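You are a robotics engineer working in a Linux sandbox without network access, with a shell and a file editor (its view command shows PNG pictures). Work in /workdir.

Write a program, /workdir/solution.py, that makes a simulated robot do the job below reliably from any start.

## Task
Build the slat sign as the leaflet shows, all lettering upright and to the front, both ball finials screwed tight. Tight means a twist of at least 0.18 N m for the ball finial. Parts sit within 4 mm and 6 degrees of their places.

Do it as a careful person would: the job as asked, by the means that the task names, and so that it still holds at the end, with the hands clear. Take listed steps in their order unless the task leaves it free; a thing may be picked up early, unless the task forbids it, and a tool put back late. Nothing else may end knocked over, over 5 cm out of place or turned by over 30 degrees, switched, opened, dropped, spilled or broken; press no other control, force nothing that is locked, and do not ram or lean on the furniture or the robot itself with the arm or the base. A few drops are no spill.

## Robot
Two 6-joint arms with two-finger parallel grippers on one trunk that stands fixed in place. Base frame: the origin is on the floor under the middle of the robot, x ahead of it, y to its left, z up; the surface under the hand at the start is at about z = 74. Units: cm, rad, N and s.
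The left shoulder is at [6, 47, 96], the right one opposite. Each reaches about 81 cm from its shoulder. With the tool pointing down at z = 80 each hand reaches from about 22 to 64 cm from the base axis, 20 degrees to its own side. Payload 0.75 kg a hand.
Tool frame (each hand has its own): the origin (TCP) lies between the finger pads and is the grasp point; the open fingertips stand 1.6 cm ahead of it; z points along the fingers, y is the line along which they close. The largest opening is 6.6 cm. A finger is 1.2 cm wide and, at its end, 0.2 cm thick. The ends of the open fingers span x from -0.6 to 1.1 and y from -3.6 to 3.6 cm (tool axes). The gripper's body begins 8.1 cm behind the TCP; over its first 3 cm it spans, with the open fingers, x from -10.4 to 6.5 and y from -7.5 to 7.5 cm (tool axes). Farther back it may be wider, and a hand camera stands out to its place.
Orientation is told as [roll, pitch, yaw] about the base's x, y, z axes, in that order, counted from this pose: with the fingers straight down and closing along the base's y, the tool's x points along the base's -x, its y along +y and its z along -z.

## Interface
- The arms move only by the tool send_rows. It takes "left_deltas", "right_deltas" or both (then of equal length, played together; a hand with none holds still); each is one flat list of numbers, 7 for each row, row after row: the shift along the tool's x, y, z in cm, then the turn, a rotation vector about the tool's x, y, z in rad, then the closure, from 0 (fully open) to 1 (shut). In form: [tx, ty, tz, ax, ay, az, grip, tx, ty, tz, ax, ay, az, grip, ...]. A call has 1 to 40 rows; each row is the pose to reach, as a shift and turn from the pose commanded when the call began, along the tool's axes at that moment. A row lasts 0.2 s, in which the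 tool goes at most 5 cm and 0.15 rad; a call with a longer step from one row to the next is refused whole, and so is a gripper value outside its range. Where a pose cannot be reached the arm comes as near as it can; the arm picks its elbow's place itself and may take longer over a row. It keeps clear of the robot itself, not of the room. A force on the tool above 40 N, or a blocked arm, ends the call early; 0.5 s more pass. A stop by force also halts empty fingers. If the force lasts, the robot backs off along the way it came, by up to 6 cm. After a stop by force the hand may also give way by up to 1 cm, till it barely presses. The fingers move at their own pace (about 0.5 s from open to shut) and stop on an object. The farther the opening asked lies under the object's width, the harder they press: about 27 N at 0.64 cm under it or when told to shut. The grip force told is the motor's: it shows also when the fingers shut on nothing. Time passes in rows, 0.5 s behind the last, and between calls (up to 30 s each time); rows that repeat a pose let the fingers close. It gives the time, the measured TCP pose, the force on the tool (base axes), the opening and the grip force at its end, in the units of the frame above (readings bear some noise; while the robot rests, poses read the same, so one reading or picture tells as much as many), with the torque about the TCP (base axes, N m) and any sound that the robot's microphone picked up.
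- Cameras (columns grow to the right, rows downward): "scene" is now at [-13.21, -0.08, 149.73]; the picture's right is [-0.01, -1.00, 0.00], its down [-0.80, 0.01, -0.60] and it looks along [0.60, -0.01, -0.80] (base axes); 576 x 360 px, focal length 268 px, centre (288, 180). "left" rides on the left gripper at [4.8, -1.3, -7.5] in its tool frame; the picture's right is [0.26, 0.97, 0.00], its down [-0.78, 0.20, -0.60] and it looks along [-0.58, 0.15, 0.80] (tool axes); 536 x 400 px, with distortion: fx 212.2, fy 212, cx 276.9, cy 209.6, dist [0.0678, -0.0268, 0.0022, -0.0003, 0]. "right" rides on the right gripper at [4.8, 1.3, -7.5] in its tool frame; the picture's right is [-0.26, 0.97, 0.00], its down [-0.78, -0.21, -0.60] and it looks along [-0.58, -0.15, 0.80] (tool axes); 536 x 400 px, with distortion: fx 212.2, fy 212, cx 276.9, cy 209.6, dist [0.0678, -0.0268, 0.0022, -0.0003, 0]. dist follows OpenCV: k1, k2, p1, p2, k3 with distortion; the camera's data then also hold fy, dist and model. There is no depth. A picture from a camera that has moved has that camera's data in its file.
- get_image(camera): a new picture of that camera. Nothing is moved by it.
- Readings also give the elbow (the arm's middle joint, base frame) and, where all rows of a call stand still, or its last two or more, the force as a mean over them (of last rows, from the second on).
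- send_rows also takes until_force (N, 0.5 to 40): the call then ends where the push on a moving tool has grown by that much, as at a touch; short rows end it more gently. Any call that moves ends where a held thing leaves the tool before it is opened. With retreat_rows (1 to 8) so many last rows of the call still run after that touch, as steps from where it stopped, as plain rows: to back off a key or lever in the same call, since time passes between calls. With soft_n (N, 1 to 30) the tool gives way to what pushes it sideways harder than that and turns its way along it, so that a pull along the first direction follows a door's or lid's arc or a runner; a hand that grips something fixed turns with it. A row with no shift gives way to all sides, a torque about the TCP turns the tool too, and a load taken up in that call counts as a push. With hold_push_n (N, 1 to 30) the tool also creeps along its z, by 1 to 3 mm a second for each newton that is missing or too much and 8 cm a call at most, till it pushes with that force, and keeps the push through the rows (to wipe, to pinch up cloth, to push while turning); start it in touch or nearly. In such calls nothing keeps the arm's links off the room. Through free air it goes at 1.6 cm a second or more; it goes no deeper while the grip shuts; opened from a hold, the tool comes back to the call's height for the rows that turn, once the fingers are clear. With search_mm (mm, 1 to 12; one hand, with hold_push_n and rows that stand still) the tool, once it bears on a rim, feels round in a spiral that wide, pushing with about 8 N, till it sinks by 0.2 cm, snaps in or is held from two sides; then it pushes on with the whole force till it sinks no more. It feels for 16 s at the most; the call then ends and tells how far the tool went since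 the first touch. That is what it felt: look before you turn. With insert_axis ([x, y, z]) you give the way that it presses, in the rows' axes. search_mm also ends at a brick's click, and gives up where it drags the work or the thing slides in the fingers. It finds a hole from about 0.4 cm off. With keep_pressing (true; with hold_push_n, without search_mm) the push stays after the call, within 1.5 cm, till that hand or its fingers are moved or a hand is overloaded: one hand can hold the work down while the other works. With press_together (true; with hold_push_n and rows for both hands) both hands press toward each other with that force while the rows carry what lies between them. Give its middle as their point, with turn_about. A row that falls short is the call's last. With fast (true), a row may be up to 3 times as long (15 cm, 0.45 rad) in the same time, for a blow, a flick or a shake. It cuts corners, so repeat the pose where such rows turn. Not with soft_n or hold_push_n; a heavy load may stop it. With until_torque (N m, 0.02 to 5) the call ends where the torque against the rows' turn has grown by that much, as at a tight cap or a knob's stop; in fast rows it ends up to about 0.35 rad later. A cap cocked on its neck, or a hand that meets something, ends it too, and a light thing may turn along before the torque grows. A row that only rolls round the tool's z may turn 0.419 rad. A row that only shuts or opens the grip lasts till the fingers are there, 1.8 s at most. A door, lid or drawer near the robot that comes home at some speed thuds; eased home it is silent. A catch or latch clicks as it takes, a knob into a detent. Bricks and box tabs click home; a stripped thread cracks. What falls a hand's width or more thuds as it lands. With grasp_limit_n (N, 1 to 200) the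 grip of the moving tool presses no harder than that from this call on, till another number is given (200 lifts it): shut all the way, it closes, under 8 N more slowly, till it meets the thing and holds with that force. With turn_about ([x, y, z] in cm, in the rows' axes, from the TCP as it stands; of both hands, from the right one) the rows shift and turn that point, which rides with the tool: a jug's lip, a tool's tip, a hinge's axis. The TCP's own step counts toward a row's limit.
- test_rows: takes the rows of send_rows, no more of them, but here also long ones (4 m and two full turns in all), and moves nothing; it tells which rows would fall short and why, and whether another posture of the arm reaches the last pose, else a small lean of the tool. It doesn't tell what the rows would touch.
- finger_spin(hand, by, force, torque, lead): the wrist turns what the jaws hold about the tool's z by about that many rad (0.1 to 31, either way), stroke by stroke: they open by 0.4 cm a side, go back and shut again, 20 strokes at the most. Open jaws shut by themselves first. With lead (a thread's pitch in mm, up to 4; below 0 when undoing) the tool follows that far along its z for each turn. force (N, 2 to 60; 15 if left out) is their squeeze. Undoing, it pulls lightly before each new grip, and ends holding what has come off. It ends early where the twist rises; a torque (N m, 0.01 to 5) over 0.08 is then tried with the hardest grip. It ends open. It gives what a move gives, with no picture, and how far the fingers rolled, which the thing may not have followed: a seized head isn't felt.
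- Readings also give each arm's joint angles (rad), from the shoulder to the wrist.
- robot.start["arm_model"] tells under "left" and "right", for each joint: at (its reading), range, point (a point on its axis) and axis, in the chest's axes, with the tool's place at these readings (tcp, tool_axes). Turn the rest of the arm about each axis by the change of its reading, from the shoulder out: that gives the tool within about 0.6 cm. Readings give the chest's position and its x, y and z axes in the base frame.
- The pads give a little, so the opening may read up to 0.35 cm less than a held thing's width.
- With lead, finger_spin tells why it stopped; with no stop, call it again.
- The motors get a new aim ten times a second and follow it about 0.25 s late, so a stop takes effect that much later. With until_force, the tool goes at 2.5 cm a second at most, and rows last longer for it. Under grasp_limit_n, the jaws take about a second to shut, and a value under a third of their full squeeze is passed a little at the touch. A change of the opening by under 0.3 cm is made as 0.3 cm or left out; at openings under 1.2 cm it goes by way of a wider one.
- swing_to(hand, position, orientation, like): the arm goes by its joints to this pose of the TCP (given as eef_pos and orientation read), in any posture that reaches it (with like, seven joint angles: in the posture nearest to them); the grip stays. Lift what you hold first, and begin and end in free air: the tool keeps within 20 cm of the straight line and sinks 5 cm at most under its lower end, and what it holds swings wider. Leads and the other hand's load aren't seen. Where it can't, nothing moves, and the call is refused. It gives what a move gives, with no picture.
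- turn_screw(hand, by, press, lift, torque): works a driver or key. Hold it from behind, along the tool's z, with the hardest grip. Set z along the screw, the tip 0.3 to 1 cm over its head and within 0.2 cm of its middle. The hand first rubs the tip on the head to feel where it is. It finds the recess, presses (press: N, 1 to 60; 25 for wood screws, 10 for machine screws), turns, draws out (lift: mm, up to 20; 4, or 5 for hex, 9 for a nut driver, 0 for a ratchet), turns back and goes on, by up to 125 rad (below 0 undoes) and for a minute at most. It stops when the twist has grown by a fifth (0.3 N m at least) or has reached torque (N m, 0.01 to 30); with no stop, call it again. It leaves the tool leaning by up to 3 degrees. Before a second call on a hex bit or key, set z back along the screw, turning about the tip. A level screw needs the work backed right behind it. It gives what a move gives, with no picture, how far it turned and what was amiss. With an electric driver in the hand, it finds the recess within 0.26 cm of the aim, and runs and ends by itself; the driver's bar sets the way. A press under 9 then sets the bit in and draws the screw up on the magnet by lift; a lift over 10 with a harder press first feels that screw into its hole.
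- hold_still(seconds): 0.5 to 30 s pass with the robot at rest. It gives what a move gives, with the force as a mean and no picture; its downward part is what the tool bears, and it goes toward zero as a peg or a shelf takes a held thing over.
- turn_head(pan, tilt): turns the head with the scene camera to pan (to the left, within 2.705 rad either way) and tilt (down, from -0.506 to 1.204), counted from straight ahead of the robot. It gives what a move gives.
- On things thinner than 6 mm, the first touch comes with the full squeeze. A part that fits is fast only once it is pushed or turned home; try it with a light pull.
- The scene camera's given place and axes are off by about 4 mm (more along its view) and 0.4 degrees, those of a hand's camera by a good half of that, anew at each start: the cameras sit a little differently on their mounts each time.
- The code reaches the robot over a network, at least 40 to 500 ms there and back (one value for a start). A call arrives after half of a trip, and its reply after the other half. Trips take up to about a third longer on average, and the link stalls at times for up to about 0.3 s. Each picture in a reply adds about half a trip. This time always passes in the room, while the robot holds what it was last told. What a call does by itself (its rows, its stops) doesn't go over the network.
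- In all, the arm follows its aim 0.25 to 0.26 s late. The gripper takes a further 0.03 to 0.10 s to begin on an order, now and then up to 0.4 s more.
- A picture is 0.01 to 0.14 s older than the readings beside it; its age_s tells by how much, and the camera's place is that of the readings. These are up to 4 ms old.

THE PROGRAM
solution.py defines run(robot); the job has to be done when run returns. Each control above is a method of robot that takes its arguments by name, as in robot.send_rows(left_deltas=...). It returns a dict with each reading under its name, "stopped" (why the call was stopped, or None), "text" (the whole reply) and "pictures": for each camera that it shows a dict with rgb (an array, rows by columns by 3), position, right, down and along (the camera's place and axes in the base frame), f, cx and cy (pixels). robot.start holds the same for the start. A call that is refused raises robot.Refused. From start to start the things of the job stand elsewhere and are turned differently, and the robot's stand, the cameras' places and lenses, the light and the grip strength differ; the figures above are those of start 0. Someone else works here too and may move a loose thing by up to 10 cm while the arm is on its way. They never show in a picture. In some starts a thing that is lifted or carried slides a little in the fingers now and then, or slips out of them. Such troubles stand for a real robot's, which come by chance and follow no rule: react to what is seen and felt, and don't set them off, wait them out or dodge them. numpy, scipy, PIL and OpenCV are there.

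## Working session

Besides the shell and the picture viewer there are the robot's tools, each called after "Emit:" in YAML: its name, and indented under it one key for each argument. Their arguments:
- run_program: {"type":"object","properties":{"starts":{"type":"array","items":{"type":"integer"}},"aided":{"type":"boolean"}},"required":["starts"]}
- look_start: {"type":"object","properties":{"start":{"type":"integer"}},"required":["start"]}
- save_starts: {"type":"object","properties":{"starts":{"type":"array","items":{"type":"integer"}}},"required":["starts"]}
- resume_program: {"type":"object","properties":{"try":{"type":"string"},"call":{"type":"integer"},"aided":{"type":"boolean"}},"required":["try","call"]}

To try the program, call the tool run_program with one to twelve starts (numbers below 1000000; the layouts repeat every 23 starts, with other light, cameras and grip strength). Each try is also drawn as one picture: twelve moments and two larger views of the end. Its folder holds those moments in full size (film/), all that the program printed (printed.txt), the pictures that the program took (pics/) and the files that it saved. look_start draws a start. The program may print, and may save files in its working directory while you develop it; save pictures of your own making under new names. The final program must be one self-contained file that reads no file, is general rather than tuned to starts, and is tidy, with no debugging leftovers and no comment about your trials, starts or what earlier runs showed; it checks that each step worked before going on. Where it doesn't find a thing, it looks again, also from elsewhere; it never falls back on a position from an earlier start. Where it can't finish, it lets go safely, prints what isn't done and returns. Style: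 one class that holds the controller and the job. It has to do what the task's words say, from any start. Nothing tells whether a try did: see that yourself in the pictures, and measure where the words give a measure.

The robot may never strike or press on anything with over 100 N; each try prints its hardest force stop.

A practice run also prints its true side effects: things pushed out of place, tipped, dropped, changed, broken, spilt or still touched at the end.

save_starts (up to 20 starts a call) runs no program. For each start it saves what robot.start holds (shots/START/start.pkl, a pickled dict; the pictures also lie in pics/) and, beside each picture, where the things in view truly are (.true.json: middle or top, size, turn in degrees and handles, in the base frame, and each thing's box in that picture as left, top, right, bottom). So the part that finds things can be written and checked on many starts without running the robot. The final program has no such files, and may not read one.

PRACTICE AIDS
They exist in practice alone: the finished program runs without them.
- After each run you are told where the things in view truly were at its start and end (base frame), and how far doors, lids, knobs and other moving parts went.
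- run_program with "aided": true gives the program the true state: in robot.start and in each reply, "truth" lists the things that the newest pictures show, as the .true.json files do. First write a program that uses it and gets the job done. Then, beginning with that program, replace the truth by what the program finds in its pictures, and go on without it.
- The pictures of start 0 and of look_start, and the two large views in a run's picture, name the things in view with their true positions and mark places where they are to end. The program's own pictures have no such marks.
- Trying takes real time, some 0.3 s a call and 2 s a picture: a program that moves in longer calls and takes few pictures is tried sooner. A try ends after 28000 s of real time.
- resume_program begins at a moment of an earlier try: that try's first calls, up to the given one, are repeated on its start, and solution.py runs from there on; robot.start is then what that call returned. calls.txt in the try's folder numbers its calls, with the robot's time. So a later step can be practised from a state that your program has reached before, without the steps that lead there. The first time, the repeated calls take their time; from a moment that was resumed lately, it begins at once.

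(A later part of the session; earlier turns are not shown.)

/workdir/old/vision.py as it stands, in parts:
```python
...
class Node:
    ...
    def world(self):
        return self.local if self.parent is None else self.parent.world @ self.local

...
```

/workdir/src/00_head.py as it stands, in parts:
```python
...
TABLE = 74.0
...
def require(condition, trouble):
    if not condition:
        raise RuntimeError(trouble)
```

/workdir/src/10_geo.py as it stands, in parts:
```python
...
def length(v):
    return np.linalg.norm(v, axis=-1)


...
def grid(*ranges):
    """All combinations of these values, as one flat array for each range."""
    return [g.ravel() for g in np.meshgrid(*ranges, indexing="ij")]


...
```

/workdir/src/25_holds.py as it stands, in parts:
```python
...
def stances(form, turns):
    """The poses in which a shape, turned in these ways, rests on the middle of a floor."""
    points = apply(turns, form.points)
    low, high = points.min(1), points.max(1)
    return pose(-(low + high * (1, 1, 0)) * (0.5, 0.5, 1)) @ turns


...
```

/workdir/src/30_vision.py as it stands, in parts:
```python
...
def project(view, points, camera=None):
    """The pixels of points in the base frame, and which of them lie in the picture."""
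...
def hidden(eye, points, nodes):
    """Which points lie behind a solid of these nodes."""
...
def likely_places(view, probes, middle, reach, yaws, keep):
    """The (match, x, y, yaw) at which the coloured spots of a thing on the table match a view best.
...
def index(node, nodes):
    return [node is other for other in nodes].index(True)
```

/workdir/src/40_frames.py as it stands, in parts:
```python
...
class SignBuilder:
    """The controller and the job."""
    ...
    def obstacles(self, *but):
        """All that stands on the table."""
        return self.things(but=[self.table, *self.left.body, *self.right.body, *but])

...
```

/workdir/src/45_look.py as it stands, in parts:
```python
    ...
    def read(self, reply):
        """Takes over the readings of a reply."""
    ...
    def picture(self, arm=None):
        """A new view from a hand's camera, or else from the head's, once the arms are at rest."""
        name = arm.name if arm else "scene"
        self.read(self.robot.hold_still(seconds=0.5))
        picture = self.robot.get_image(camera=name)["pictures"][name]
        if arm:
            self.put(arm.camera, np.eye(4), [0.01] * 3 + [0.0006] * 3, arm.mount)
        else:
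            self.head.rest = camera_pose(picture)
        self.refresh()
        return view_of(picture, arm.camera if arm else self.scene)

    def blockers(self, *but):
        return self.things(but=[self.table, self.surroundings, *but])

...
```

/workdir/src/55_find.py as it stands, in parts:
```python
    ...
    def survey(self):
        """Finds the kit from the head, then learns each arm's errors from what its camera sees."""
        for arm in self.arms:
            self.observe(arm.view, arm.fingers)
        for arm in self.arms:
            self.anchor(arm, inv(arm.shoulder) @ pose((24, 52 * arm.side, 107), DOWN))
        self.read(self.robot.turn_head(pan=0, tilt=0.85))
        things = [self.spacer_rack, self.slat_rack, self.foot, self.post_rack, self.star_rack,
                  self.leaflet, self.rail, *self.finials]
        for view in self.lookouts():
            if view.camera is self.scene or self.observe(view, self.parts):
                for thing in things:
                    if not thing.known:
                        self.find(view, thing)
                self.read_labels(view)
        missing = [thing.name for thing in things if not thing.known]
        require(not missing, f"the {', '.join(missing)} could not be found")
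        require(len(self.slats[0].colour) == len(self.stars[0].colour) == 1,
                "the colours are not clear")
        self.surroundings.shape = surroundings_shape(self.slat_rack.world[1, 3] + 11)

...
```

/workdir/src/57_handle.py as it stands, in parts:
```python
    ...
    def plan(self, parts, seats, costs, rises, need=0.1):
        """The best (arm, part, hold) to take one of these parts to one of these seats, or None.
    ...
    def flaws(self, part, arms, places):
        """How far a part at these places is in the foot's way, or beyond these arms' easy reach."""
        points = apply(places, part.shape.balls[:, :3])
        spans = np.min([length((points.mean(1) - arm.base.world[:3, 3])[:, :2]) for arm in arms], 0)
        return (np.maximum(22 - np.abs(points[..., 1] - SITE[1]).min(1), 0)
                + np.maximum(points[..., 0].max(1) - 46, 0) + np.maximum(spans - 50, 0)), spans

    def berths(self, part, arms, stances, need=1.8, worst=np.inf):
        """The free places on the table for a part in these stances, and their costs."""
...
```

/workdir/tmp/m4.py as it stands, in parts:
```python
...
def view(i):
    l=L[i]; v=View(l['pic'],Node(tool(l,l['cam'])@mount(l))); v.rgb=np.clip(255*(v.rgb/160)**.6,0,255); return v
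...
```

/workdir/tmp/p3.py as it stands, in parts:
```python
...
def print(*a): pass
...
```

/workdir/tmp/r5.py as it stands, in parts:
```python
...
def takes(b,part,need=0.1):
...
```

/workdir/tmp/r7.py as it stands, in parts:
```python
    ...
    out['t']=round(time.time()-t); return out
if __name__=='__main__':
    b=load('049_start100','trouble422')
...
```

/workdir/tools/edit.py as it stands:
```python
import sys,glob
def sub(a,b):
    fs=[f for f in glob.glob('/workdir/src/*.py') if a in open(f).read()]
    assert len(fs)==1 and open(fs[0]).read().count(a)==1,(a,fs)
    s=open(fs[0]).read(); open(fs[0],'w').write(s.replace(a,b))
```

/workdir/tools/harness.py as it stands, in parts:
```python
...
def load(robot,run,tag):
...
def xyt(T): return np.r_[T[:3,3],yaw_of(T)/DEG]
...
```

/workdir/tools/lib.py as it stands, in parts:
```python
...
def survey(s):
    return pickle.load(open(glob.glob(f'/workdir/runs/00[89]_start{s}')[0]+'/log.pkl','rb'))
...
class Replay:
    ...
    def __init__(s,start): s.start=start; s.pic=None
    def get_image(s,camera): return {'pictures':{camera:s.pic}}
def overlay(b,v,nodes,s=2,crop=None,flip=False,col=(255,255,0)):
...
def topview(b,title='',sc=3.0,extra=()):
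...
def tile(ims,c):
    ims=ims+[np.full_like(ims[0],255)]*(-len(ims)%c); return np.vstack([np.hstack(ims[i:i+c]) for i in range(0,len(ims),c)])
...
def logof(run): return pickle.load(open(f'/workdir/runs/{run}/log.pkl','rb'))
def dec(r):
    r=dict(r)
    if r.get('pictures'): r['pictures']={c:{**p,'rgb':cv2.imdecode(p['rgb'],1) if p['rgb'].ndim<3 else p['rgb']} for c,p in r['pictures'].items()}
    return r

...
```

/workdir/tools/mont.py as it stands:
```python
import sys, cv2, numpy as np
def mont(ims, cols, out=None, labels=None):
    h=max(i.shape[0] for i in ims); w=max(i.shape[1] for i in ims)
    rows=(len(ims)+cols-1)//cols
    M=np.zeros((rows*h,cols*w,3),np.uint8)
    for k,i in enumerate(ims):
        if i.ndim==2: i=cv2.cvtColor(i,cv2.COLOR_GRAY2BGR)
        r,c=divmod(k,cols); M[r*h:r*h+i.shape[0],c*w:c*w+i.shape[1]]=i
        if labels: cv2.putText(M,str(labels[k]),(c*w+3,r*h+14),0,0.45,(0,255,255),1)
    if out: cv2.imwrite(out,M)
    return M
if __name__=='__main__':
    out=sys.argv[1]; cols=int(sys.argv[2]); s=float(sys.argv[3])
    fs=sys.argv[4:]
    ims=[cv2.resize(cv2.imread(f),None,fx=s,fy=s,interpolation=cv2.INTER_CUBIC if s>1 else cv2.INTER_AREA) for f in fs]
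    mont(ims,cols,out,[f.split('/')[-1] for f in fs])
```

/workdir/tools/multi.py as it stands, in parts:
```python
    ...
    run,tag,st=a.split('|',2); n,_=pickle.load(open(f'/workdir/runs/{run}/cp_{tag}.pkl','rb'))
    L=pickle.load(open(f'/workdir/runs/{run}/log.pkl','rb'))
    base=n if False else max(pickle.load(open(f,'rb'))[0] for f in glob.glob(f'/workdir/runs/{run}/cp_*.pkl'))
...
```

```bash
cd /workdir; sed -n '/def wary_fit/,$p' src/45_look*
```

```text
    def wary_fit(self, view, nodes):
        """The best fit, also if a part slid in a hand, a thing was nudged or an arm strayed."""
        fit = self.best_fit(view, nodes)
        for arm in self.arms:
            if fit and among(arm.held, nodes) and fit.shares[index(arm.held, nodes)] < 0.85:
                fit = self.suspect(view, nodes, fit, [(arm.grasp, SLIDE + arm.hold.roll)], arm.held)
        if fit and (fit.shares[fit.shown > 20] < 0.75).any():
            roots = [node for node in self.parts + self.racks if node.parent is None
                     and any(among(node, lineage(other)) for other in nodes)]
            fit = self.suspect(view, nodes, fit, [(arm.hand, 3 * WOBBLE) for arm in self.arms]
                               + [(root, NUDGE) for root in roots])
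        return fit

    def observe(self, view, nodes, search=True, least=0.42):
        """Corrects all frames by what a view shows of these nodes; returns those it confirms."""
        nodes = [node for node in nodes if among(node, self.things())]
        if not nodes:
            return []
        fit = self.wary_fit(view, nodes) if search else self.fit(view, nodes, 0 * self.cov[0])
        self.shares = fit and (round(float(fit.surprise)), fit.shares, fit.shown.astype(int)) #D
        if fit and fit.surprise < 60:
            nodes = [n for n, shown, share in zip(nodes, fit.shown, fit.shares)
                     if shown > 3.5 and share > least]
            fit = nodes and self.fit(view, nodes, fit.errors, (2, 1.5))
            if fit:
                across = self.cov[:, fit.used]
                self.cov = self.cov - across @ np.linalg.solve(
                    np.eye(len(fit.used)) + fit.gain @ across[fit.used], fit.gain @ across.T)
                self.cov = (self.cov + self.cov.T) / 2
                self.refresh(fit.errors, commit=True)
                return nodes
        self.refresh()
        return []

    def candidates(self, view, thing, reach, fallen):
        """Yields (match, pose, whether it lies on something) where a thing's colours show."""
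        self.tint(view)
        members = [thing] + self.children(thing)
        middle = apply(thing.world, thing.shape.middle)[:2]
        area = (middle, (reach, reach)) if reach else ((52, -6), (32, 42))
        others = self.obstacles(self.surroundings, *members)
        twins = [other for other in others if other.name == thing.name]
        for stance in thing.stances if fallen else thing.stances[:1]:
            probes = [(apply(inv(thing.world) @ member.world, point).round(2),
                       (colour,) if colour else member.colour, weight)
                      for member in members for point, colour, weight
                      in probes_of(member, stance if member is thing else np.eye(4))]
            span = 180 if stance[2, 2] < 0.99 and not among(thing, self.slats) else 90
            yaws = np.arange(-span, span, 3) * DEG + yaw_of(thing.world)
            yaws = yaws[:1] if among(thing, self.finials) and stance[2, 2] > 0.99 else yaws
            kept = 0
            for match, x, y, yaw in likely_places(view, probes, *area, yaws, 8):
                place = upright(x, y, TABLE, yaw) @ stance
                points, radii = apply(place, thing.shape.balls[:, :3]), thing.shape.balls[:, 3]
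                raised = (gaps(points, others) < radii / 2).any()
                taken = (gaps(points, twins) < 1).mean() > 0.7 if fallen else raised
                foreign = not reach and gaps(place[:3, 3], [self.surroundings]) < 0
                if match > (0.35 if fallen else 0.2) and kept < 3 and not taken and not foreign:
                    kept += 1
                    yield match, shift(z=0.7 * raised) @ place, raised

    def find(self, view, thing, reach=None, fallen=False):
        """Searches a view for a thing on the table: all over, or this far round its last place."""
        outlined = [member for member in [thing] + self.children(thing) if len(member.shape.edges)]
        before, cov, options = vars(thing).copy(), self.cov, []
        for match, place, raised in list(self.candidates(view, thing, reach, fallen)):
            self.cov = np.zeros_like(cov)
            self.lay(thing, place, 0.9, raised)
            fit = self.best_fit(view, outlined)
            if fit:
                self.refresh(fit.errors)
                options.append((match + fit.merit - 0.1 * raised, thing.world, raised))
                if fallen: print('   option', match, fit.merit, raised, twist(thing.world)) #D
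        self.cov = cov.copy()
        if options:
            _, place, raised = max(options, key=lambda option: option[0])
            self.lay(thing, place, 4, raised)
            if self.observe(view, outlined, search=False):
                return True
        vars(thing).update(before)
        self.cov = cov
        self.refresh()
        return False

    def lay(self, thing, place, sigma, raised=False):
        """Takes a thing to rest near this place: on the table, or on whatever lies there."""
        if not raised:
            stance = thing.stances[(thing.stances[:, 2, :3] @ place[2, :3]).argmax()]
            floor = place @ inv(stance)
            place = upright(*floor[:2, 3], TABLE, yaw_of(floor)) @ stance
        self.put(thing, place, [0, 0, 0, 0.001, 0.0005, 0])
        spin = 0 if among(thing, self.finials) and place[2, 2] > 0.99 else sigma / 12
        self.unsettle(thing, [sigma, sigma, 0.01 + 0.6 * raised, 0.1 * raised, 0.1 * raised, spin])
        thing.known = True
        self.refresh()

    def read_label(self, view):
        """Turns the foot's frame so that the label is at its front, if a long side shows well."""
        foot = self.foot
        sight = unit(apply(inv(foot.world), view.camera.world[:3, 3]) - 1.8 * Z)
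        middle, ends = (
            self.tints_at(view, foot, np.stack(grid(xs, 4.3 * np.sign(sight[1]), [1.4, 2.2]), 1))
            for xs in (np.linspace(-6, 6, 13), [-10, -9, 9, 10]))
        if not self.label_seen and abs(sight[1]) > 0.3 and middle is not None and ends is not None:
            brighter = np.median(middle[:, 0]) - np.median(ends[:, 0])
            self.label_seen = not 0.15 < brighter < 0.35
            if self.label_seen and (brighter > 0.25) == (sight[1] > 0):
                self.hang(foot, None, foot.world @ turn(Z, np.pi))

    def name_colours(self, view, parts, colours):
        """Tells coloured parts apart, and lists them in the order of these colours."""
        points = [point for point, _, weight in parts[0].probes if weight > 0]
        tints = [self.tints_at(view, part, points) for part in parts]
        if any(tint is None for tint in tints):
            return False
        matches = np.array([[likeness(tint, colour).mean() for tint in tints]
                            for colour in colours])
        rows, order = linear_sum_assignment(matches, maximize=True)
        if np.sort(matches[rows, order])[1] < 0.4:
            return False
        parts[:] = [parts[i] for i in order]
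        for part, colour in zip(parts, colours):
            part.colour, part.name = (colour,), f"{colour} {part.name}"
        return True

    def look(self, arm, nodes):
        """Takes a picture with a hand's camera; returns those of these nodes that it confirms."""
        return self.observe(self.picture(arm), nodes)
```

```bash
cd /workdir; diff <(sed -n '/def flaws/,/def empty_hands/p' old/src_048/57_handle*) <(sed -n '/def flaws/,/def empty_hands/p' src/57_handle*); cat > tmp/a.py <<'E'
from r5 import *
ims=[]
for run in ('056_start116','056_start123'):
    b=load(run,'survey'); part=b.rail
    print(xyt(part.world),takes(b,part),takes(b,part,-0.35),b.flaws(part,b.arms,part.world[None]))
    worst=b.flaws(part,b.arms,part.world[None])[0]-2
    seats,costs=b.berths(part,b.arms,part.stances[:1],3.2,worst); print(len(seats),np.unique(seats[:,:2,3].round(),axis=0).tolist()[:30])
    ims.append(topview(b,run,5))
cv2.imwrite('tmp/a.png',tile(ims,2))
E
python tmp/a.py; cat tmp/p3.py
```

```text
8c8
<     def berths(self, part, arms, stances, worst=np.inf):
---
>     def berths(self, part, arms, stances, need=1.8, worst=np.inf):
14,15c14,16
<         good = (room > 3.2) & (flaws < worst)
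<         return seats[good], (5 * flaws + 0.2 * spans * (flaws > 0) - room.clip(max=6))[good]
---
>         good = (room > need) & (flaws < worst)
>         costs = 5 * flaws + 0.2 * spans * (flaws > 0) + 0.2 * np.maximum(32 - seats[:, 0, 3], 0)
>         return seats[good], (costs - room.clip(max=6) - 3 * room.clip(max=3.2))[good]
32a34,40
>     def move(self, part, seats, costs):
>         """Takes a part to one of these places on the table."""
>         plan = self.plan([part], seats, costs, 3)
>         require(plan, f"no hand can take the {part.name}")
>         self.take(*plan)
>         self.set_down(plan[0], seats, costs)
> 
41c49
<             seats, costs = self.berths(part, arms, part.stances[:1], worst)
---
>             seats, costs = self.berths(part, arms, part.stances[:1], 3.2, worst)
44,46c52
<             arm, _, hold = self.plan([part], seats, costs, 3)
<             self.take(arm, part, hold)
<             self.set_down(arm, seats, costs)
---
>             self.move(part, seats, costs)
[  83.17   14.45   74.   -174.08] [0, 0] [0, 0] (array([90.16]), array([83.93]))
836 [[24.0, -42.0], [24.0, -40.0], [24.0, -38.0], [24.0, -36.0], [24.0, -34.0], [24.0, -32.0], [24.0, -30.0], [24.0, -28.0], [24.0, -26.0], [24.0, -24.0], [24.0, -22.0], [24.0, -20.0], [24.0, -18.0], [24.0, -16.0], [24.0, -14.0], [24.0, -12.0], [24.0, -10.0], [24.0, -8.0], [24.0, -6.0], [24.0, -4.0], [24.0, -2.0], [24.0, 0.0], [24.0, 2.0], [24.0, 4.0], [24.0, 6.0], [24.0, 8.0], [24.0, 10.0], [24.0, 12.0], [24.0, 14.0], [24.0, 16.0]]
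[82.37  8.91 74.    0.74] [0, 0] [0, 0] (array([95.31]), array([85.23]))
798 [[24.0, -42.0], [24.0, -40.0], [24.0, -38.0], [24.0, -36.0], [24.0, -34.0], [24.0, -32.0], [24.0, -30.0], [24.0, -28.0], [24.0, -26.0], [24.0, -24.0], [24.0, -22.0], [24.0, -20.0], [24.0, -18.0], [24.0, -16.0], [24.0, -14.0], [24.0, -12.0], [24.0, -10.0], [24.0, -8.0], [24.0, -6.0], [24.0, -4.0], [24.0, -2.0], [24.0, 0.0], [24.0, 2.0], [24.0, 4.0], [24.0, 6.0], [24.0, 8.0], [24.0, 10.0], [24.0, 12.0], [24.0, 14.0], [24.0, 16.0]]
exec(open('/workdir/tools/lib.py').read())
import builtins
ks=range(int(sys.argv[1]),23,2); N=int(sys.argv[2]); only=eval(sys.argv[3]) if len(sys.argv)>3 else range(18)
def print(*a): pass
for k in ks:
  for rep in range(N):
    rng=np.random.default_rng(k*100+rep); t0=time.process_time()
    b,s=layout(k)
    for a in b.arms:
        a.offsets=rng.normal(size=6)*np.array([1,.7,.8,3,1.2,3])*DEG; a.base.rest=a.base.rest@pose(rng.normal(size=3)*.4)
        b.refresh(); a.q=b.posture(a,pose((24,52*a.side,107),DOWN))
    b.refresh(); out=[]
    b.stars[:]=b.stars[::-1]; b.slats[:]=[b.slats[i] for i in (3,0,4,1,2)]
    def take(arm,part,hold):
        arm.q=b.posture(arm,part.world@hold.taken[2]); b.put(arm.grasp,np.eye(4),0,arm.hand); b.put(part,inv(hold.held[2]),0,arm.grasp); arm.held,arm.hold=part,hold; b.refresh()
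    def down(arm,seats,costs):
        k=b.seats_in_reach(arm,seats,costs,3)[0]; b.lay(arm.held,seats[k],.1); arm.held=arm.hold=None; arm.q=b.posture(arm,pose((24,52*arm.side,107),DOWN)); b.refresh(); out.append('m')
    b.take=take; b.set_down=down; b.persist=lambda f,*a:f(*a)
    try: b.clear_way()
    except RuntimeError as e: out.append('CLEAR:'+str(e))
    site=SITE+rng.uniform(-1,1,3)*(2.7,2.2,6*DEG); b.lay(b.foot,upright(*site[:2],TABLE,site[2]),.1)
    for i,(parts,joint) in enumerate(b.steps()):
        parts=[p for p in parts if not among(p,b.built)]; drops=joint.ways[:,2,3]; part=parts[0]; joint.way=np.eye(4)
        if i in only:
          try:
            arm,part,hold=b.plan(parts,joint.seat()@joint.ways,3*drops,joint.rise-drops)
            out.append(f'{arm.name[0]}{b.cost:.0f}')
            take(arm,part,hold); b.empty_hands=lambda:None; b.choose_way(arm,joint); arm.held=arm.hold=None; arm.q=b.posture(arm,pose((24,52*arm.side,107),DOWN))
          except RuntimeError as e: out.append('FAIL'+str(e)[:8])
        b.put(part,inv(joint.parent.world)@joint.seat()@joint.way,0.01,joint.parent); b.built.append(part); b.refresh()
        if among(part,b.finials) and i in only:
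            arm = min(b.arms, key=lambda arm: length((arm.base.world - part.world)[:3, 3]))
            goal = b.posture(arm, part.world @ pose(BALL + 4 * Z, DOWN)); q=arm.q; arm.q=np.r_[goal[:5], arm.side * STROKE / 2]; b.refresh()
            far,=(p for p in b.posts if p is not part.parent); h,=far.holds
            best=b.choose(arm.other,b.posture(arm.other,far.world@h.held),h.cost,width=h.opening[0])
            out.append('['+(''.join(f'{c:.0f}' for i,c in best.items()) or 'FAIL')+']'); arm.q=q; b.refresh()
    builtins.print(k,s,(site*(1,1,1/DEG)).round(),*out,round(time.process_time()-t0),flush=True)
```

View /workdir/tmp/a.png

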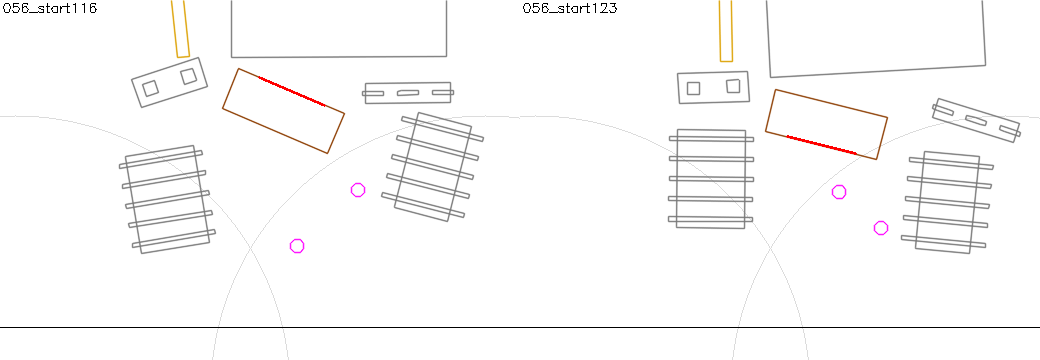

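```bash
cd /workdir; cat tools/harness.py | head -80; ls runs/056_start116 runs/056_start116/pics | head -40; diff -r old/src_048 src | grep -v "^[0-9]" | head -0; diff old/src_048/45_look* src/45_look*; diff old/src_048/20_shapes* src/20_shapes*;  diff old/src_048/30_vision* src/30_vision*; diff old/src_048/40_frames* src/40_frames*
```

```text
import pickle, time, traceback, os, glob
np.set_printoptions(precision=2, suppress=True, linewidth=200)
import builtins
def print(*a):
    with open('dbg.txt','a') as f: builtins.print(*[round(float(x),3) if isinstance(x,(float,np.floating)) else x for x in a],file=f)
class Recorder:
    def __init__(s, robot):
        s.robot=robot; s.start=robot.start; s.Refused=robot.Refused; s.log=[('start',{},robot.start)]; s.truth={}; s.base=0
    def __getattr__(s, name):
        f=getattr(s.robot,name)
        def call(**kw):
            try: r=f(**kw)
            except s.Refused as e:
                s.log.append((name,kw,'REFUSED '+str(e))); print('#',s.n(),name,'REFUSED',e); raise
            c=dict(r)
            if r.get('pictures'): c['pictures']={k:{**p,'rgb':cv2.imencode('.png',np.asarray(p['rgb']))[1]} for k,p in r['pictures'].items()}
            s.log.append((name,kw,c))
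            if r.get('truth'): s.truth=r['truth']
            if r.get('stopped'): print('#',s.n(),name,'STOPPED',r['stopped'])
            extra=[l for l in r.get('text','').split('\n') if l and 'allow a turn' not in l and not l.startswith(('clock','left_','right_','chest','head pan','taken','stops so far','stopped in'))]
            if extra: print('#',s.n(),name,' | '.join(extra)[:400])
            return r
        return call
    def n(s): return s.base+len(s.log)-1
def state(b):
    d={k:v for k,v in b.__dict__.items() if k not in('robot','view','reply') and not callable(v)}
    for a in b.arms: a.view.light=a.view.rgb=a.view.image=a.view.oriented=a.view.tints=None
    return d
def save(b,tag):
    pickle.dump((b.robot.n(),state(b)),open(f'cp_{tag}.pkl','wb')); print('== checkpoint',tag,'call',b.robot.n(),'cpu',round(time.process_time()))
def load(robot,run,tag):
    n,d=pickle.load(open(f'/workdir/runs/{run}/cp_{tag}.pkl','rb'))
    b=SignBuilder(SimpleNamespace(start=pickle.load(open('/workdir/shots/0/start.pkl','rb'))))
    views=[a.view for a in b.arms]; fresh=b.nodes; b.__dict__.update(d); b.robot=robot; robot.base=n
    for a,v in zip(b.arms,views):
        if a.view is None: a.view=v; v.camera=a.camera
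    for old,new in zip(b.nodes,fresh):
        if old.name=="other kits": old.shape=surroundings_shape(b.slat_rack.world[1,3]+11); continue
        old.shape=new.shape; old.probes=new.probes; old.colour=old.colour or new.colour
        for k,v in new.__dict__.items():
            if k in('holds','stances') or not hasattr(old,k): setattr(old,k,v)
    b.racks=[b.post_rack,b.slat_rack,b.spacer_rack,b.star_rack]
    if 'part' not in d: b.part=b.foot
    for a in b.arms: a.hold=getattr(a,'hold',None)
    return b
def trace_views(b):
    """Saves an overlay of each hand picture after the fit."""
    inner=b.observe
    def observe(view,nodes,search=True,**kw):
        out=inner(view,nodes,search,**kw); s=2
        im=cv2.resize(view.rgb[:,:,::-1].astype(np.uint8),None,fx=s,fy=s,interpolation=cv2.INTER_CUBIC)
        nodes=[n for n in nodes if len(n.shape.edges) and among(n,b.things())]
        m=marks_of(view,nodes,b.blockers()) if nodes else None
        if m is not None and len(m.owner):
            for p,o in zip(trace(view,m)[0],m.owner): cv2.circle(im,tuple((((p+.5)*s-.5)*16).astype(int)),6,(255,255,0) if among(nodes[o],out) else (255,0,255),-1,cv2.LINE_AA,4)
        cv2.imwrite(f'v{b.robot.n():04d}.jpg',im,[cv2.IMWRITE_JPEG_QUALITY,88])
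        return out
    b.observe=observe
def run(robot):
    r=robot if getattr(robot,'replay',False) is True else Recorder(robot); t0=time.process_time()
    try: main(r)
    except Exception: print(traceback.format_exc()[-1200:]); builtins.print(traceback.format_exc()[-200:])
    finally:
        print('calls',r.n(),'cpu',round(time.process_time()-t0))
        if r is not robot: pickle.dump(r.log,open('log.pkl','wb'))
def tru(robot,name,k=0):
    t=[t for t in robot.truth if t['name']==name] if robot.truth else []
    return (t[k]['centre'],t[k].get('yaw')) if len(t)>k else None
def xyt(T): return np.r_[T[:3,3],yaw_of(T)/DEG]
def upto(b,n):
    inner=b.steps
    b.steps=lambda: itertools.islice(inner(),n)
    b.assemble()
def doubt(self, node, seen_from=None):
    rows = np.linalg.solve(screws(node.world), self.motion(node) - self.motion(seen_from))
    return np.sqrt(np.abs(np.diag(rows @ self.cov @ rows.T)))
runs/056_start116:
calls.txt
cp_fail.pkl
cp_survey.pkl
cp_trouble25.pkl
cp_trouble33.pkl
cp_trouble43.pkl
cp_trouble53.pkl
cp_trouble63.pkl
cp_trouble73.pkl
dbg.txt
film
film.png
log.pkl
pics
printed.txt
solution.py
v0000.jpg
v0005.jpg
v0008.jpg
v0011.jpg
v0014.jpg
v0018.jpg
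v0021.jpg
v0024.jpg
v0033.jpg
v0043.jpg
v0053.jpg
v0063.jpg
v0073.jpg

runs/056_start116/pics:
000_left.json
000_left.png
000_right.json
000_right.png
000_scene.json
000_scene.png
006_scene.json
006_scene.png
17c17
<         self.built, self.part = [], self.foot
---
>         self.built, self.part, self.stops = [], self.foot, 0
54,56c54,55
<         self.add("platform", form=shape([box((-40, -60, 60), (18.5, 60, 83.6)),
<                                          box((-8, 37, 80), (17, 57, 100)),
<                                          box((-8, -57, 80), (17, -37, 100))], balls=[]))
---
>         drums = [box((-12, y - 8, 80), (14, y + 8, 100)) for y in (-47, 47)]
>         self.add("platform", form=shape([box((-40, -60, 60), (18.3, 60, 83.6)), *drums], balls=[]))
123c122,123
<         rail = [holds_of(2.4, 4.6, 3, either(0, 1.75, 3.5), 0.45, 2, leans, either(0, 8))]
---
>         rail = [holds_of(2.4, 4.6, 3, either(0, 1.75, 3.5), 0.45, 2, leans, either(0, 8)),
>                 holds_of(2.4, 3.4, 3, offsets, 0.75, 2, leans, either(8, 13, 18), risk=20)]
126,127c126,128
<         slat += [holds_of(2.9, 3.9, 4, offsets, 0.25, 2, either(0, 15, 30, 40, 50),
<                           base=flat(1.45, roll), lengthwise=True) for roll in (-90, 90)]
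---
>         slat += [holds_of(2.9, 3.6, 4, xs, 0.25, 2, either(0, 15, 30, 40, 50), risk=risk,
>                           base=flat(1.45, roll), lengthwise=True)
>                  for roll in (-90, 90) for xs, risk in ((0, 0), (offsets, 40))]
156c157,158
<         self.loosen(node, (np.reshape(sigma, (2, 3)) @ np.abs(node.world[:3, :3])).ravel())
---
>         spread = np.kron(np.eye(2), node.world[:3, :3].T) * sigma
>         self.cov[np.ix_(node.slot, node.slot)] += spread @ spread.T
```

```bash
cd /workdir; python tools/mont.py tmp/a.jpg 2 1.3 runs/056_start116/pics/*scene*.png runs/056_start123/pics/*scene*.png 2>&1 | tail -1; ls runs/056_start116/pics/*scene*.png runs/056_start123/pics/*scene*.png
```

```text
runs/056_start116/pics/000_scene.png
runs/056_start116/pics/006_scene.png
runs/056_start123/pics/000_scene.png
runs/056_start123/pics/006_scene.png
```

View /workdir/tmp/a.jpg

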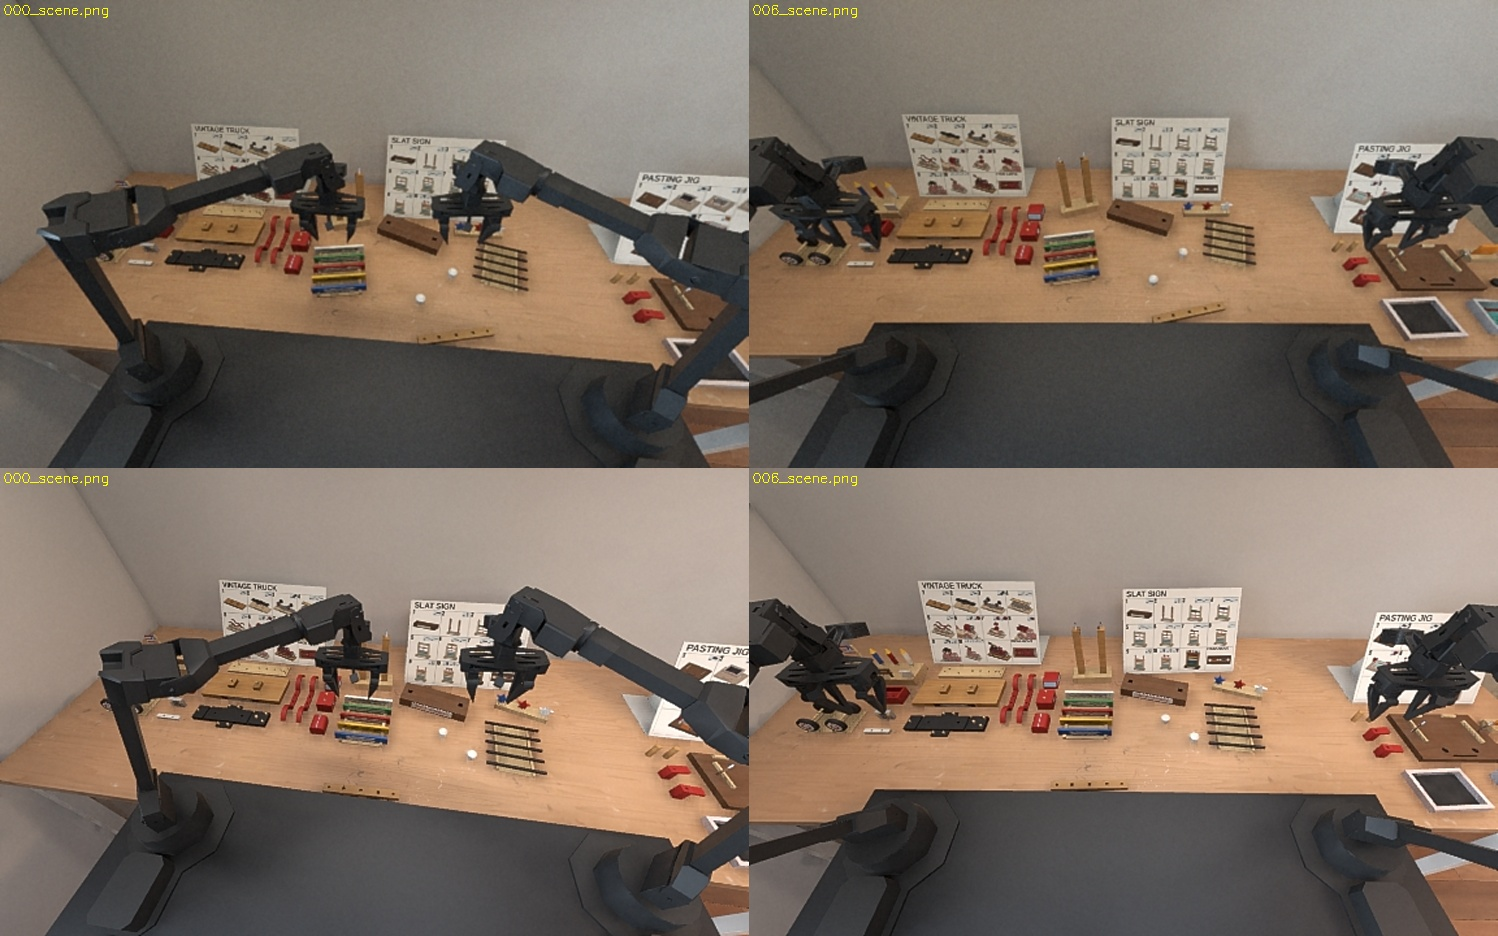

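```bash
cd /workdir; cat > tmp/sv.py <<'E'
"""replay surveys offline: sv.py RUN..."""
import sys; sys.path.insert(0,'/workdir/tools')
from lib import *
import lib,builtins,re
class Rep:
    Refused=KeyError
    def __init__(s,L): s.L=L; s.start=dec(L[0][2]); s.i=0
    def n(s): return s.i
def views(b,L):
    """the survey's views, from the log"""
    for i,(name,kw,r) in enumerate(L[1:],1):
        if name=='get_image':
            R=b.robot; R.hold_still=lambda seconds,r=L[i-1][2]: r; R.get_image=lambda camera,r=r: dec(r); R.i=i
            yield b.picture({'scene':None,'left':b.left,'right':b.right}[kw['camera']])
            if i>=b.last: return
        elif name!='hold_still' and not isinstance(r,str): b.read(r)
def replay(run,verbose=False):
    L=logof(run); last=pickle.load(open(f'/workdir/runs/{run}/cp_survey.pkl','rb'))[0]; L=L[:last+1]
    b=SignBuilder(Rep(L)); b.last=last; b.anchor=lambda *a:None; b.robot.turn_head=lambda **k:L[[n for n,_,_ in L].index('turn_head')][2]
    b.lookouts=lambda: views(b,L[[n for n,_,_ in L].index('turn_head'):])
    inner=b.find; cands=b.candidates; b.notes=[]
    def find(view,thing,*a):
        m=[]
        def c(*x):
            for o in cands(*x): m.append((round(o[0],2),o[1][:2,3].round().tolist())); yield o
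        b.candidates=c
        ok=inner(view,thing,*a); b.notes.append((thing.name,view.camera.name,ok,m,b.shares if ok else None,thing.world[:2,3].round(1).tolist()))
        if verbose: builtins.print(*b.notes[-1])
        return ok
    b.find=find
    b.survey(); return b
if __name__=='__main__':
    for run in sys.argv[1:]: builtins.print(run); replay(run,True)
E
python tmp/sv.py 056_start116 056_start123 048_start93 048_start100 2>&1 | grep -i "start\|rail\|error\|File"
```

```text
056_start116
cross rail scene True [(np.float32(0.54), [84.0, 25.0]), (np.float32(0.53), [81.0, 23.0]), (np.float32(0.52), [83.0, 15.0])] (0, array([0.46]), array([7])) [83.1, 14.7]
056_start123
cross rail scene True [(np.float32(0.56), [82.0, 8.0]), (np.float32(0.55), [84.0, 18.0]), (np.float32(0.52), [81.0, 18.0])] (0, array([0.62]), array([5])) [82.4, 8.7]
   suspect ['hand', 'hand', 'foot', 'cross rail', 'finial', 'finial', 'post rack', 'slat rack', 'spacer rack', 'star rack'] [196   0  18   0 107 106 107  90  62   0   0   0   0   0  35  12   0   0   0] [0.71 0.   0.88 0.   0.89 0.91 0.93 0.82 0.84 0.   0.   0.   0.   0.   0.68 0.23 0.   0.   0.  ] [0.74 0.   0.89 0.   0.88 0.91 0.92 0.83 0.85 0.   0.   0.   0.   0.   0.71 0.71 0.   0.   0.  ] [array([-0., -0.,  0.,  0., -0., -0.]), array([-0.05, -0.03, -0.13, -0.01,  0.01, -0.  ]), array([-0.03,  0.15,  0.  ,  0.  , -0.  ,  0.  ]), array([ 0.  ,  0.02,  0.  , -0.  , -0.  ,  0.  ]), array([-0.15,  0.01,  0.  , -0.  , -0.  ,  0.  ]), array([ 0.14,  0.04,  0.  , -0.  , -0.  , -0.  ]), array([-0.07,  0.03, -0.  , -0.  , -0.  ,  0.  ]), array([-0.06,  0.06,  0.  , -0.  , -0.  ,  0.  ]), array([-0.03,  0.07, -0.  ,  0.  ,  0.  ,  0.  ]), array([-0.05,  0.06,  0.  ,  0.  ,  0.  ,  0.  ])]
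048_start93
cross rail scene True [(np.float32(0.64), [25.0, -19.0]), (np.float32(0.56), [82.0, 23.0]), (np.float32(0.52), [84.0, 14.0])] (0, array([0.91]), array([74])) [24.8, -19.3]
048_start100
cross rail scene True [(np.float32(0.7), [24.0, 10.0]), (np.float32(0.54), [84.0, 20.0]), (np.float32(0.53), [82.0, 10.0])] (0, array([0.72]), array([50])) [23.5, 9.8]
```

```bash
cd /workdir; sed -n '/^def likely_places/,/^def [a-z]/p;/^def probes_of/,/^def [a-z]/p;/^def likeness/,/^def [a-z]/p;/^def hidden/,/^def [a-z]/p' src/30_vision* src/20_shapes* src/10_geo*; grep -n "COLOURS\|TINTS" -A14 src/00_head* | head -40; sed -n '/def __init__/,/def add_holds/p' src/40_frames*
```

```text
def hidden(eye, points, nodes):
    """Which points lie behind a solid of these nodes."""
    out = np.zeros(len(points), bool)
    for node in nodes:
        back = inv(node.world)
        start, form = apply(back, eye), node.shape
        rays = apply(back, points) - start
        share = np.clip(rays @ (form.middle - start) / (rays * rays).sum(1), 0, 1)
        near = ~out & (length(start + share[:, None] * rays - form.middle) < form.radius)
        if near.any():
            rate = rays[near] @ form.planes[:, :3].T
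            gap = form.planes[:, :3] @ start + form.planes[:, 3] + 0.01
            cross = -gap / np.where(np.abs(rate) < 1e-9, 1e-9, rate)
            firsts = np.cumsum([0] + form.counts[:-1])
            enter = np.maximum.reduceat(np.where(rate <= -1e-9, cross, 0), firsts, 1)
            leave = np.minimum.reduceat(np.where(rate > -1e-9, cross, 9), firsts, 1)
            reach = 1 - 0.03 / length(rays[near])[:, None]
            out[near] = ((enter > 0) & (enter < np.minimum(leave, reach))).any(1)
    return out


def marks_of(view, nodes, blockers):
def likeness(tints, colour):
    """How well tints match a colour, from 0 to 1."""
    margins = np.minimum(tints - TINTS[colour][0], TINTS[colour][1] - tints) / (0.3, 0.08, 0.08)
    return np.clip(margins + 0.5, 0, 1).prod(-1)


def spots(colour, weight, xs, ys, zs):
def probes_of(part, stance):
    """The coloured spots by which a part shows in a stance; if fallen, they follow its shape."""
    if stance[2, 2] > 0.99:
        return [(apply(stance, point), colour, weight) for point, colour, weight in part.probes]
    steps = 0.6 * np.arange(-24, 25)
    points = np.stack(grid(steps, steps, apply(stance, part.shape.middle)[2]), 1)
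    depths = gaps(points, [SimpleNamespace(shape=part.shape, world=stance)])
    return [(point, part.probes[0][1], weight / chosen.sum())
            for chosen, weight in ((depths < -0.1, 1), (np.abs(depths - 1.3) < 0.3, -0.8))
            for point in points[chosen]]


def likely_places(view, probes, middle, reach, yaws, keep):
def likely_places(view, probes, middle, reach, yaws, keep):
    """The (match, x, y, yaw) at which the coloured spots of a thing on the table match a view best.

    A spot may be allowed several colours; each of them then counts up to its even share.
    """
    cell = 0.4
    pad = int(max(length(point[:2]) for point, _, _ in probes) / cell) + 2
    xs, ys = (m + cell * np.arange(-n - pad, n + pad + 1)
              for m, n in zip(middle, (np.array(reach) / cell).astype(int)))
    rows, columns = len(xs) - 2 * pad, len(ys) - 2 * pad
    levels = {}
    for height in {point[2] for point, _, _ in probes}:
        pixels, shown = project(view, np.stack(grid(xs, ys, TABLE + height), 1))
        tints = sample(view.tints, pixels.reshape(len(xs), len(ys), 2))
        levels[height] = np.where(shown.reshape(len(xs), -1, 1), tints, 9)
    total, most = np.zeros((len(yaws), rows, columns), np.float32), 0
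    for colour in sorted({colour for _, colours, _ in probes for colour in colours}):
        own = [probe for probe in probes if colour in probe[1]]
        heights = {point[2] for point, _, _ in own}
        maps = {height: np.float32(likeness(levels[height], colour)) for height in heights}
        share = sum(max(weight, 0) / len(colours) for _, colours, weight in own)
        for sums, axes in zip(total, rot(np.outer(yaws, Z))):
            score = np.zeros_like(sums)
            for point, _, weight in own:
                i, j = np.rint(axes @ point / cell)[:2].astype(int) + pad
                score += weight * maps[point[2]][i:i + rows, j:j + columns]
            sums += np.minimum(score, share)
        most += share
    best, out = total.max(0) / most, []
    for _ in range(keep):
        i, j = np.unravel_index(best.argmax(), best.shape)
        out.append((best[i, j], xs[i + pad], ys[j + pad], yaws[total[:, i, j].argmax()]))
        best[max(i - 4, 0):i + 5, max(j - 4, 0):j + 5] = -1
    return out


def gaps(points, nodes):
54:TINTS = {
55-    "brown": ((-1.3, 0.0, -0.16), (-0.3, 0.28, 0.1)),
56-    "wood": ((-1.2, -0.05, -0.45), (0.1, 0.25, -0.075)),
57-    "post": ((-1.4, 0.02, -0.6), (-0.17, 0.3, -0.11)),
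58-    "dark": ((-4, -0.5, -0.35), (-0.62, 0.25, 0.5)),
59-    "black": ((-4, -0.7, -0.4), (-0.25, 0.3, 0.7)),
60-    "white": ((-0.6, -0.4, 0.05), (1.5, -0.04, 0.34)),
61-    "red": ((-2.2, 0.33, -0.4), (0.1, 3, 0.5)),
62-    "green": ((-2.2, -3, -0.45), (0.1, -0.22, 0.15)),
63-    "blue": ((-2.2, -2, 0.33), (0.2, 0, 3)),
64-    "yellow": ((-1.4, -0.15, -3), (0.4, 0.22, -0.36)),
65-}
66-
67-
68-def require(condition, trouble):
    def __init__(self, robot):
        self.robot = robot
        self.nodes, self.cov = [], np.zeros((0, 0))
        self.random = np.random.default_rng(0)
        self.head = self.add("head")
        self.scene = self.add("scene", sigma=[0.4, 0.4, 0.6] + [0.007] * 3, parent=self.head)
        self.arms = self.left, self.right = self.add_arm("left", 1), self.add_arm("right", -1)
        self.left.other, self.right.other = self.right, self.left
        self.add_room()
        self.add_kit()
        self.add_holds()
        self.built, self.part, self.stops = [], self.foot, 0
        self.read(robot.start)

    # ----------------------------------------------------------------------------- the frames

    def add(self, name, rest=np.eye(4), sigma=0, parent=None, form=None, **extra):
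        """A new frame. It lies within about `sigma` of `rest`, as seen from its parent."""
        node = SimpleNamespace(**{"name": name, "shape": form, "known": True, "probes": [],
                                  "colour": None, "arm": None, "stances": np.eye(4)[None], **extra})
        node.slot = np.arange(6) + len(self.cov)
        self.cov = np.pad(self.cov, (0, 6))
        self.nodes.append(node)
        self.put(node, rest, sigma, parent)
        return node

    def add_arm(self, name, side):
        arm = SimpleNamespace(
            name=name, side=side, q=np.zeros(6), offsets=np.zeros(6), aim=None, closure=0.0,
            width=OPEN, hold=None, held=None, lens=None, drag=np.c_[np.zeros(6), STICKING],
            drag_cov=np.tile(np.diag([3e-3, 2e-3]) ** 2, (6, 1, 1)))
        shoulder = self.robot.start["arm_model"][name]["point"][1] + 96 * Z
        arm.base = self.add("base", pose(shoulder), [0.45] * 3 + [0.002] * 3)
        arm.joints = self.add("joints", sigma=np.array([1.5, 1.5, 2, 4, 3, 3]) * DEG,
                              parent=arm.base, arm=arm)
        arm.hand = self.add("hand", sigma=WOBBLE, parent=arm.joints, form=hand_shape(side))
        arm.mount = self.add("mount", sigma=[0.28] * 3 + [0.005] * 3, parent=arm.hand)
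        arm.camera = self.add(name, parent=arm.mount)
        arm.grasp = self.add("grasp", parent=arm.hand)
        arm.fingers = [self.add("finger", parent=arm.hand, form=finger_shape(s)) for s in (1, -1)]
        arm.links = [self.add("upper arm", form=shape([box((-3, -4, -4), (7, 4, 33))])),
                     self.add("forearm", form=shape([slab(3, 3.2, -3, 33)]))]
        arm.body = [arm.hand, *arm.fingers, *arm.links]
        return arm

    def add_room(self):
        top = box((10, -150, 60), (150, 150, TABLE))
        self.table = self.add("table", form=shape([top], balls=[]))
        drums = [box((-12, y - 8, 80), (14, y + 8, 100)) for y in (-47, 47)]
        self.add("platform", form=shape([box((-40, -60, 60), (18.3, 60, 83.6)), *drums], balls=[]))
        self.surroundings = self.add("other kits", form=surroundings_shape(34))

    def add_kit(self):
        def loose(name, form, probes=()):
            return self.add(name, turn(Z, -np.pi / 2), form=form, probes=list(probes), known=False)

        def stocked(name, form, probes, holder, places, colour=None):
            return [self.add(name, place, [0.06, 0.04, 0.03, 0.015, 0.004, 0.005], holder, form,
                             probes=probes, colour=colour) for place in places]

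        span = np.linspace(-1, 1, 9)
        self.foot = loose("foot", foot_shape(), (
            spots("brown", 1, 10.5 * span, [-3, 0, 3], 3.6)
            + spots("dark", 0.4, [-POST_X, POST_X], 0, 3.6)
            + spots("brown", -0.5, 9 * span, [-6, 6], 3.6)
            + spots("brown", -0.3, [-13, 13], [-2, 2], 3.6)))
        self.label_seen = False
        self.rail = loose("cross rail", rail_shape(), (
            spots("wood", 1, [-10, -7.4, -6.3, -3, -1.8, 1.8, 3, 6.3, 7.4, 10], [-0.6, 0.6], 1.4)
            + spots("dark", 0.6, [-POST_X, -STAR_PITCH, 0, STAR_PITCH, POST_X], 0, 1.4)
            + spots("dark", -0.6, [-6.8, -2.4, 2.4, 6.8], 0, 1.4)
            + spots("wood", -0.8, 9 * span, [-3.2, 3.2], 1.4)
            + spots("wood", -0.2, [-12.2, 12.2], 0, 1.4)))
        self.post_rack = loose("post rack", block_shape(7, 3, 3.2))
        self.posts = stocked(
            "post", post_shape(), spots("post", 1, [-0.7, 0.7], 0, [0, 2, 9, 16, 18.3])
            + spots("post", -0.5, [-2.8, 2.8], 0, [2, 16]) + spots("post", -0.5, 0, 0, [-4, 21.5]),
            self.post_rack, [upright(-4, 0, 3.2, 0), upright(4, 0, 3.2, np.pi)])
        self.slat_rack = loose("slat rack", rack_shape(6.4, 1.3))
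        self.slats = stocked(
            "slat", strip_shape(SLAT_HEIGHT, 0.04), spots(None, 1, 7.8 * span, 0, 2.9)
            + spots(None, -0.4, [-9.6, 9.6], 0, 2.9),
            self.slat_rack, shift(0, 4.0 * np.arange(-2, 3), 0.5), SLATS)
        self.spacer_rack = loose("spacer rack", rack_shape(5, 1.6))
        self.spacers = stocked(
            "spacer", strip_shape(SPACER_HEIGHT, 0.05), spots("dark", 1, 7.8 * span, 0, 0.6)
            + spots("dark", -0.8, 7.8 * span[::2], [-1.9, 1.9], 0.6)
            + spots("dark", -0.2, [-9.4, 9.4], 0, 0.6),
            self.spacer_rack, shift(0, 3.9 * np.arange(-2, 3), 1.2), ("black",))
        self.finials = [loose("finial", finial_shape(), (
            spots("white", 1, [-0.6, 0, 0.6], [-0.6, 0, 0.6], 2.4)
            + spots("white", -0.8, [-2.5, 2.5], [-1, 1], 2.4)
            + spots("white", -0.8, [-1, 1], [-2.5, 2.5], 2.4)
            + spots("red", -1, [-2, 2], [-2, 2], 2.4))) for _ in range(2)]
        self.star_rack = loose("star rack", block_shape(8.5, 2, 1.8))
        self.stars = stocked(
            "star", star_shape(), spots(None, 1, [-0.6, 0, 0.6], -0.4, [1.5, 2.3])
            + spots(None, -0.3, [-3.3, 3.3], -0.4, 1.5),
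            self.star_rack, shift(7.0 * np.arange(-1, 2), 0, 1.8), STARS)
        self.leaflet = loose("leaflet", leaflet_shape(), (
            spots("white", 1, 21 * span, 0.6, 1) + spots("white", -1, 20 * span, -1.2, 0)
            + spots("white", -0.5, [-23, 23], 0.6, 1)))
        self.racks = [self.post_rack, self.slat_rack, self.spacer_rack, self.star_rack]
        self.parts = [self.foot, self.rail, *self.posts, *self.slats, *self.spacers,
                      *self.finials, *self.stars]

    def add_holds(self):
```

```bash
cd /workdir; cat > tmp/ed.py <<'E'
import sys; sys.path.insert(0,'/workdir/tools')
from edit import sub
sub("def likely_places(view, probes, middle, reach, yaws, keep):","def likely_places(view, probes, middle, reach, yaws, blockers):")
sub("""    A spot may be allowed several colours; each of them then counts up to its even share.
""","""    A spot may be allowed several colours; each of them then counts up to its even share. What lies
    behind the blockers does not count, unless they are so low that the thing could rest on them.
""")
sub("""    levels = {}
    for height in {point[2] for point, _, _ in probes}:
        pixels, shown = project(view, np.stack(grid(xs, ys, TABLE + height), 1))
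""","""    levels, eye = {}, view.camera.world[:3, 3]
    for height in {point[2] for point, _, _ in probes}:
        points = np.stack(grid(xs, ys, TABLE + height), 1)
        pixels, shown = project(view, points)
        points += (eye - points) * max(5 - height, 0) / (eye[2] - TABLE - height)
        shown[shown] = ~hidden(eye, points[shown], blockers)
""")
sub("    for _ in range(keep):\n        i, j = np.unravel","    for _ in range(8):\n        i, j = np.unravel")
sub("likely_places(view, probes, *area, yaws, 8):","likely_places(view, probes, *area, yaws, blockers):")
sub("""        others = self.obstacles(self.surroundings, *members)
""","""        others, blockers = self.obstacles(self.surroundings, *members), self.blockers(*members)
""")
sub("""        plan = self.plan([part], seats, costs, 3)
        require(plan, f"no hand""","""        self.part, plan = part, self.plan([part], seats, costs, 3)
        require(plan, f"no hand""")
sub("""        stance = part.stances[[np.argmax(""","""        self.part = part
        stance = part.stances[[np.argmax(""")
E
python tmp/ed.py; cat >> tmp/sv.py <<'E'
E
cat > tmp/sv2.py <<'E'
from sv import *
import io,contextlib
runs=sorted(os.path.basename(os.path.dirname(p)) for p in glob.glob('/workdir/runs/0[3-9]*/cp_survey.pkl') if os.path.exists(os.path.dirname(p)+'/log.pkl'))
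for run in runs[int(sys.argv[1])::2]:
    t=time.process_time()
    try:
        with contextlib.redirect_stdout(io.StringIO()): b=replay(run)
    except Exception as e: builtins.print(run,'ERR',repr(e)[:100],flush=True); continue
    o=load(run,'survey'); out=[]
    for name in ('foot','rail','post_rack','slat_rack','spacer_rack','star_rack','leaflet'):
        d=length((getattr(b,name).world-getattr(o,name).world)[:2,3])
        if d>0.4: out.append((name,round(d,1)))
    for f in b.finials:
        d=min(length((f.world-g.world)[:2,3]) for g in o.finials)
        if d>0.4: out.append(('fin',round(d,1)))
    low=[(n[0],n[1],[float(m[0]) for m in n[3]][:2]) for n in b.notes if n[1]!='scene' or not n[2]]
    r=[[round(float(m[0]),2) for m in n[3]] for n in b.notes if n[0]=='cross rail'][0]
    builtins.print(run,out,low,r,round(time.process_time()-t),flush=True)
E
(python tmp/sv2.py 0 > tmp/o0.txt 2>&1 &  python tmp/sv2.py 1 > tmp/o1.txt 2>&1; wait); cat tmp/o0.txt tmp/o1.txt | sort | cut -c1-200
```

```text
Still running in the background as job /tmp/bash_jobs.1000/a666d9d4a645 (pid 17949).
```

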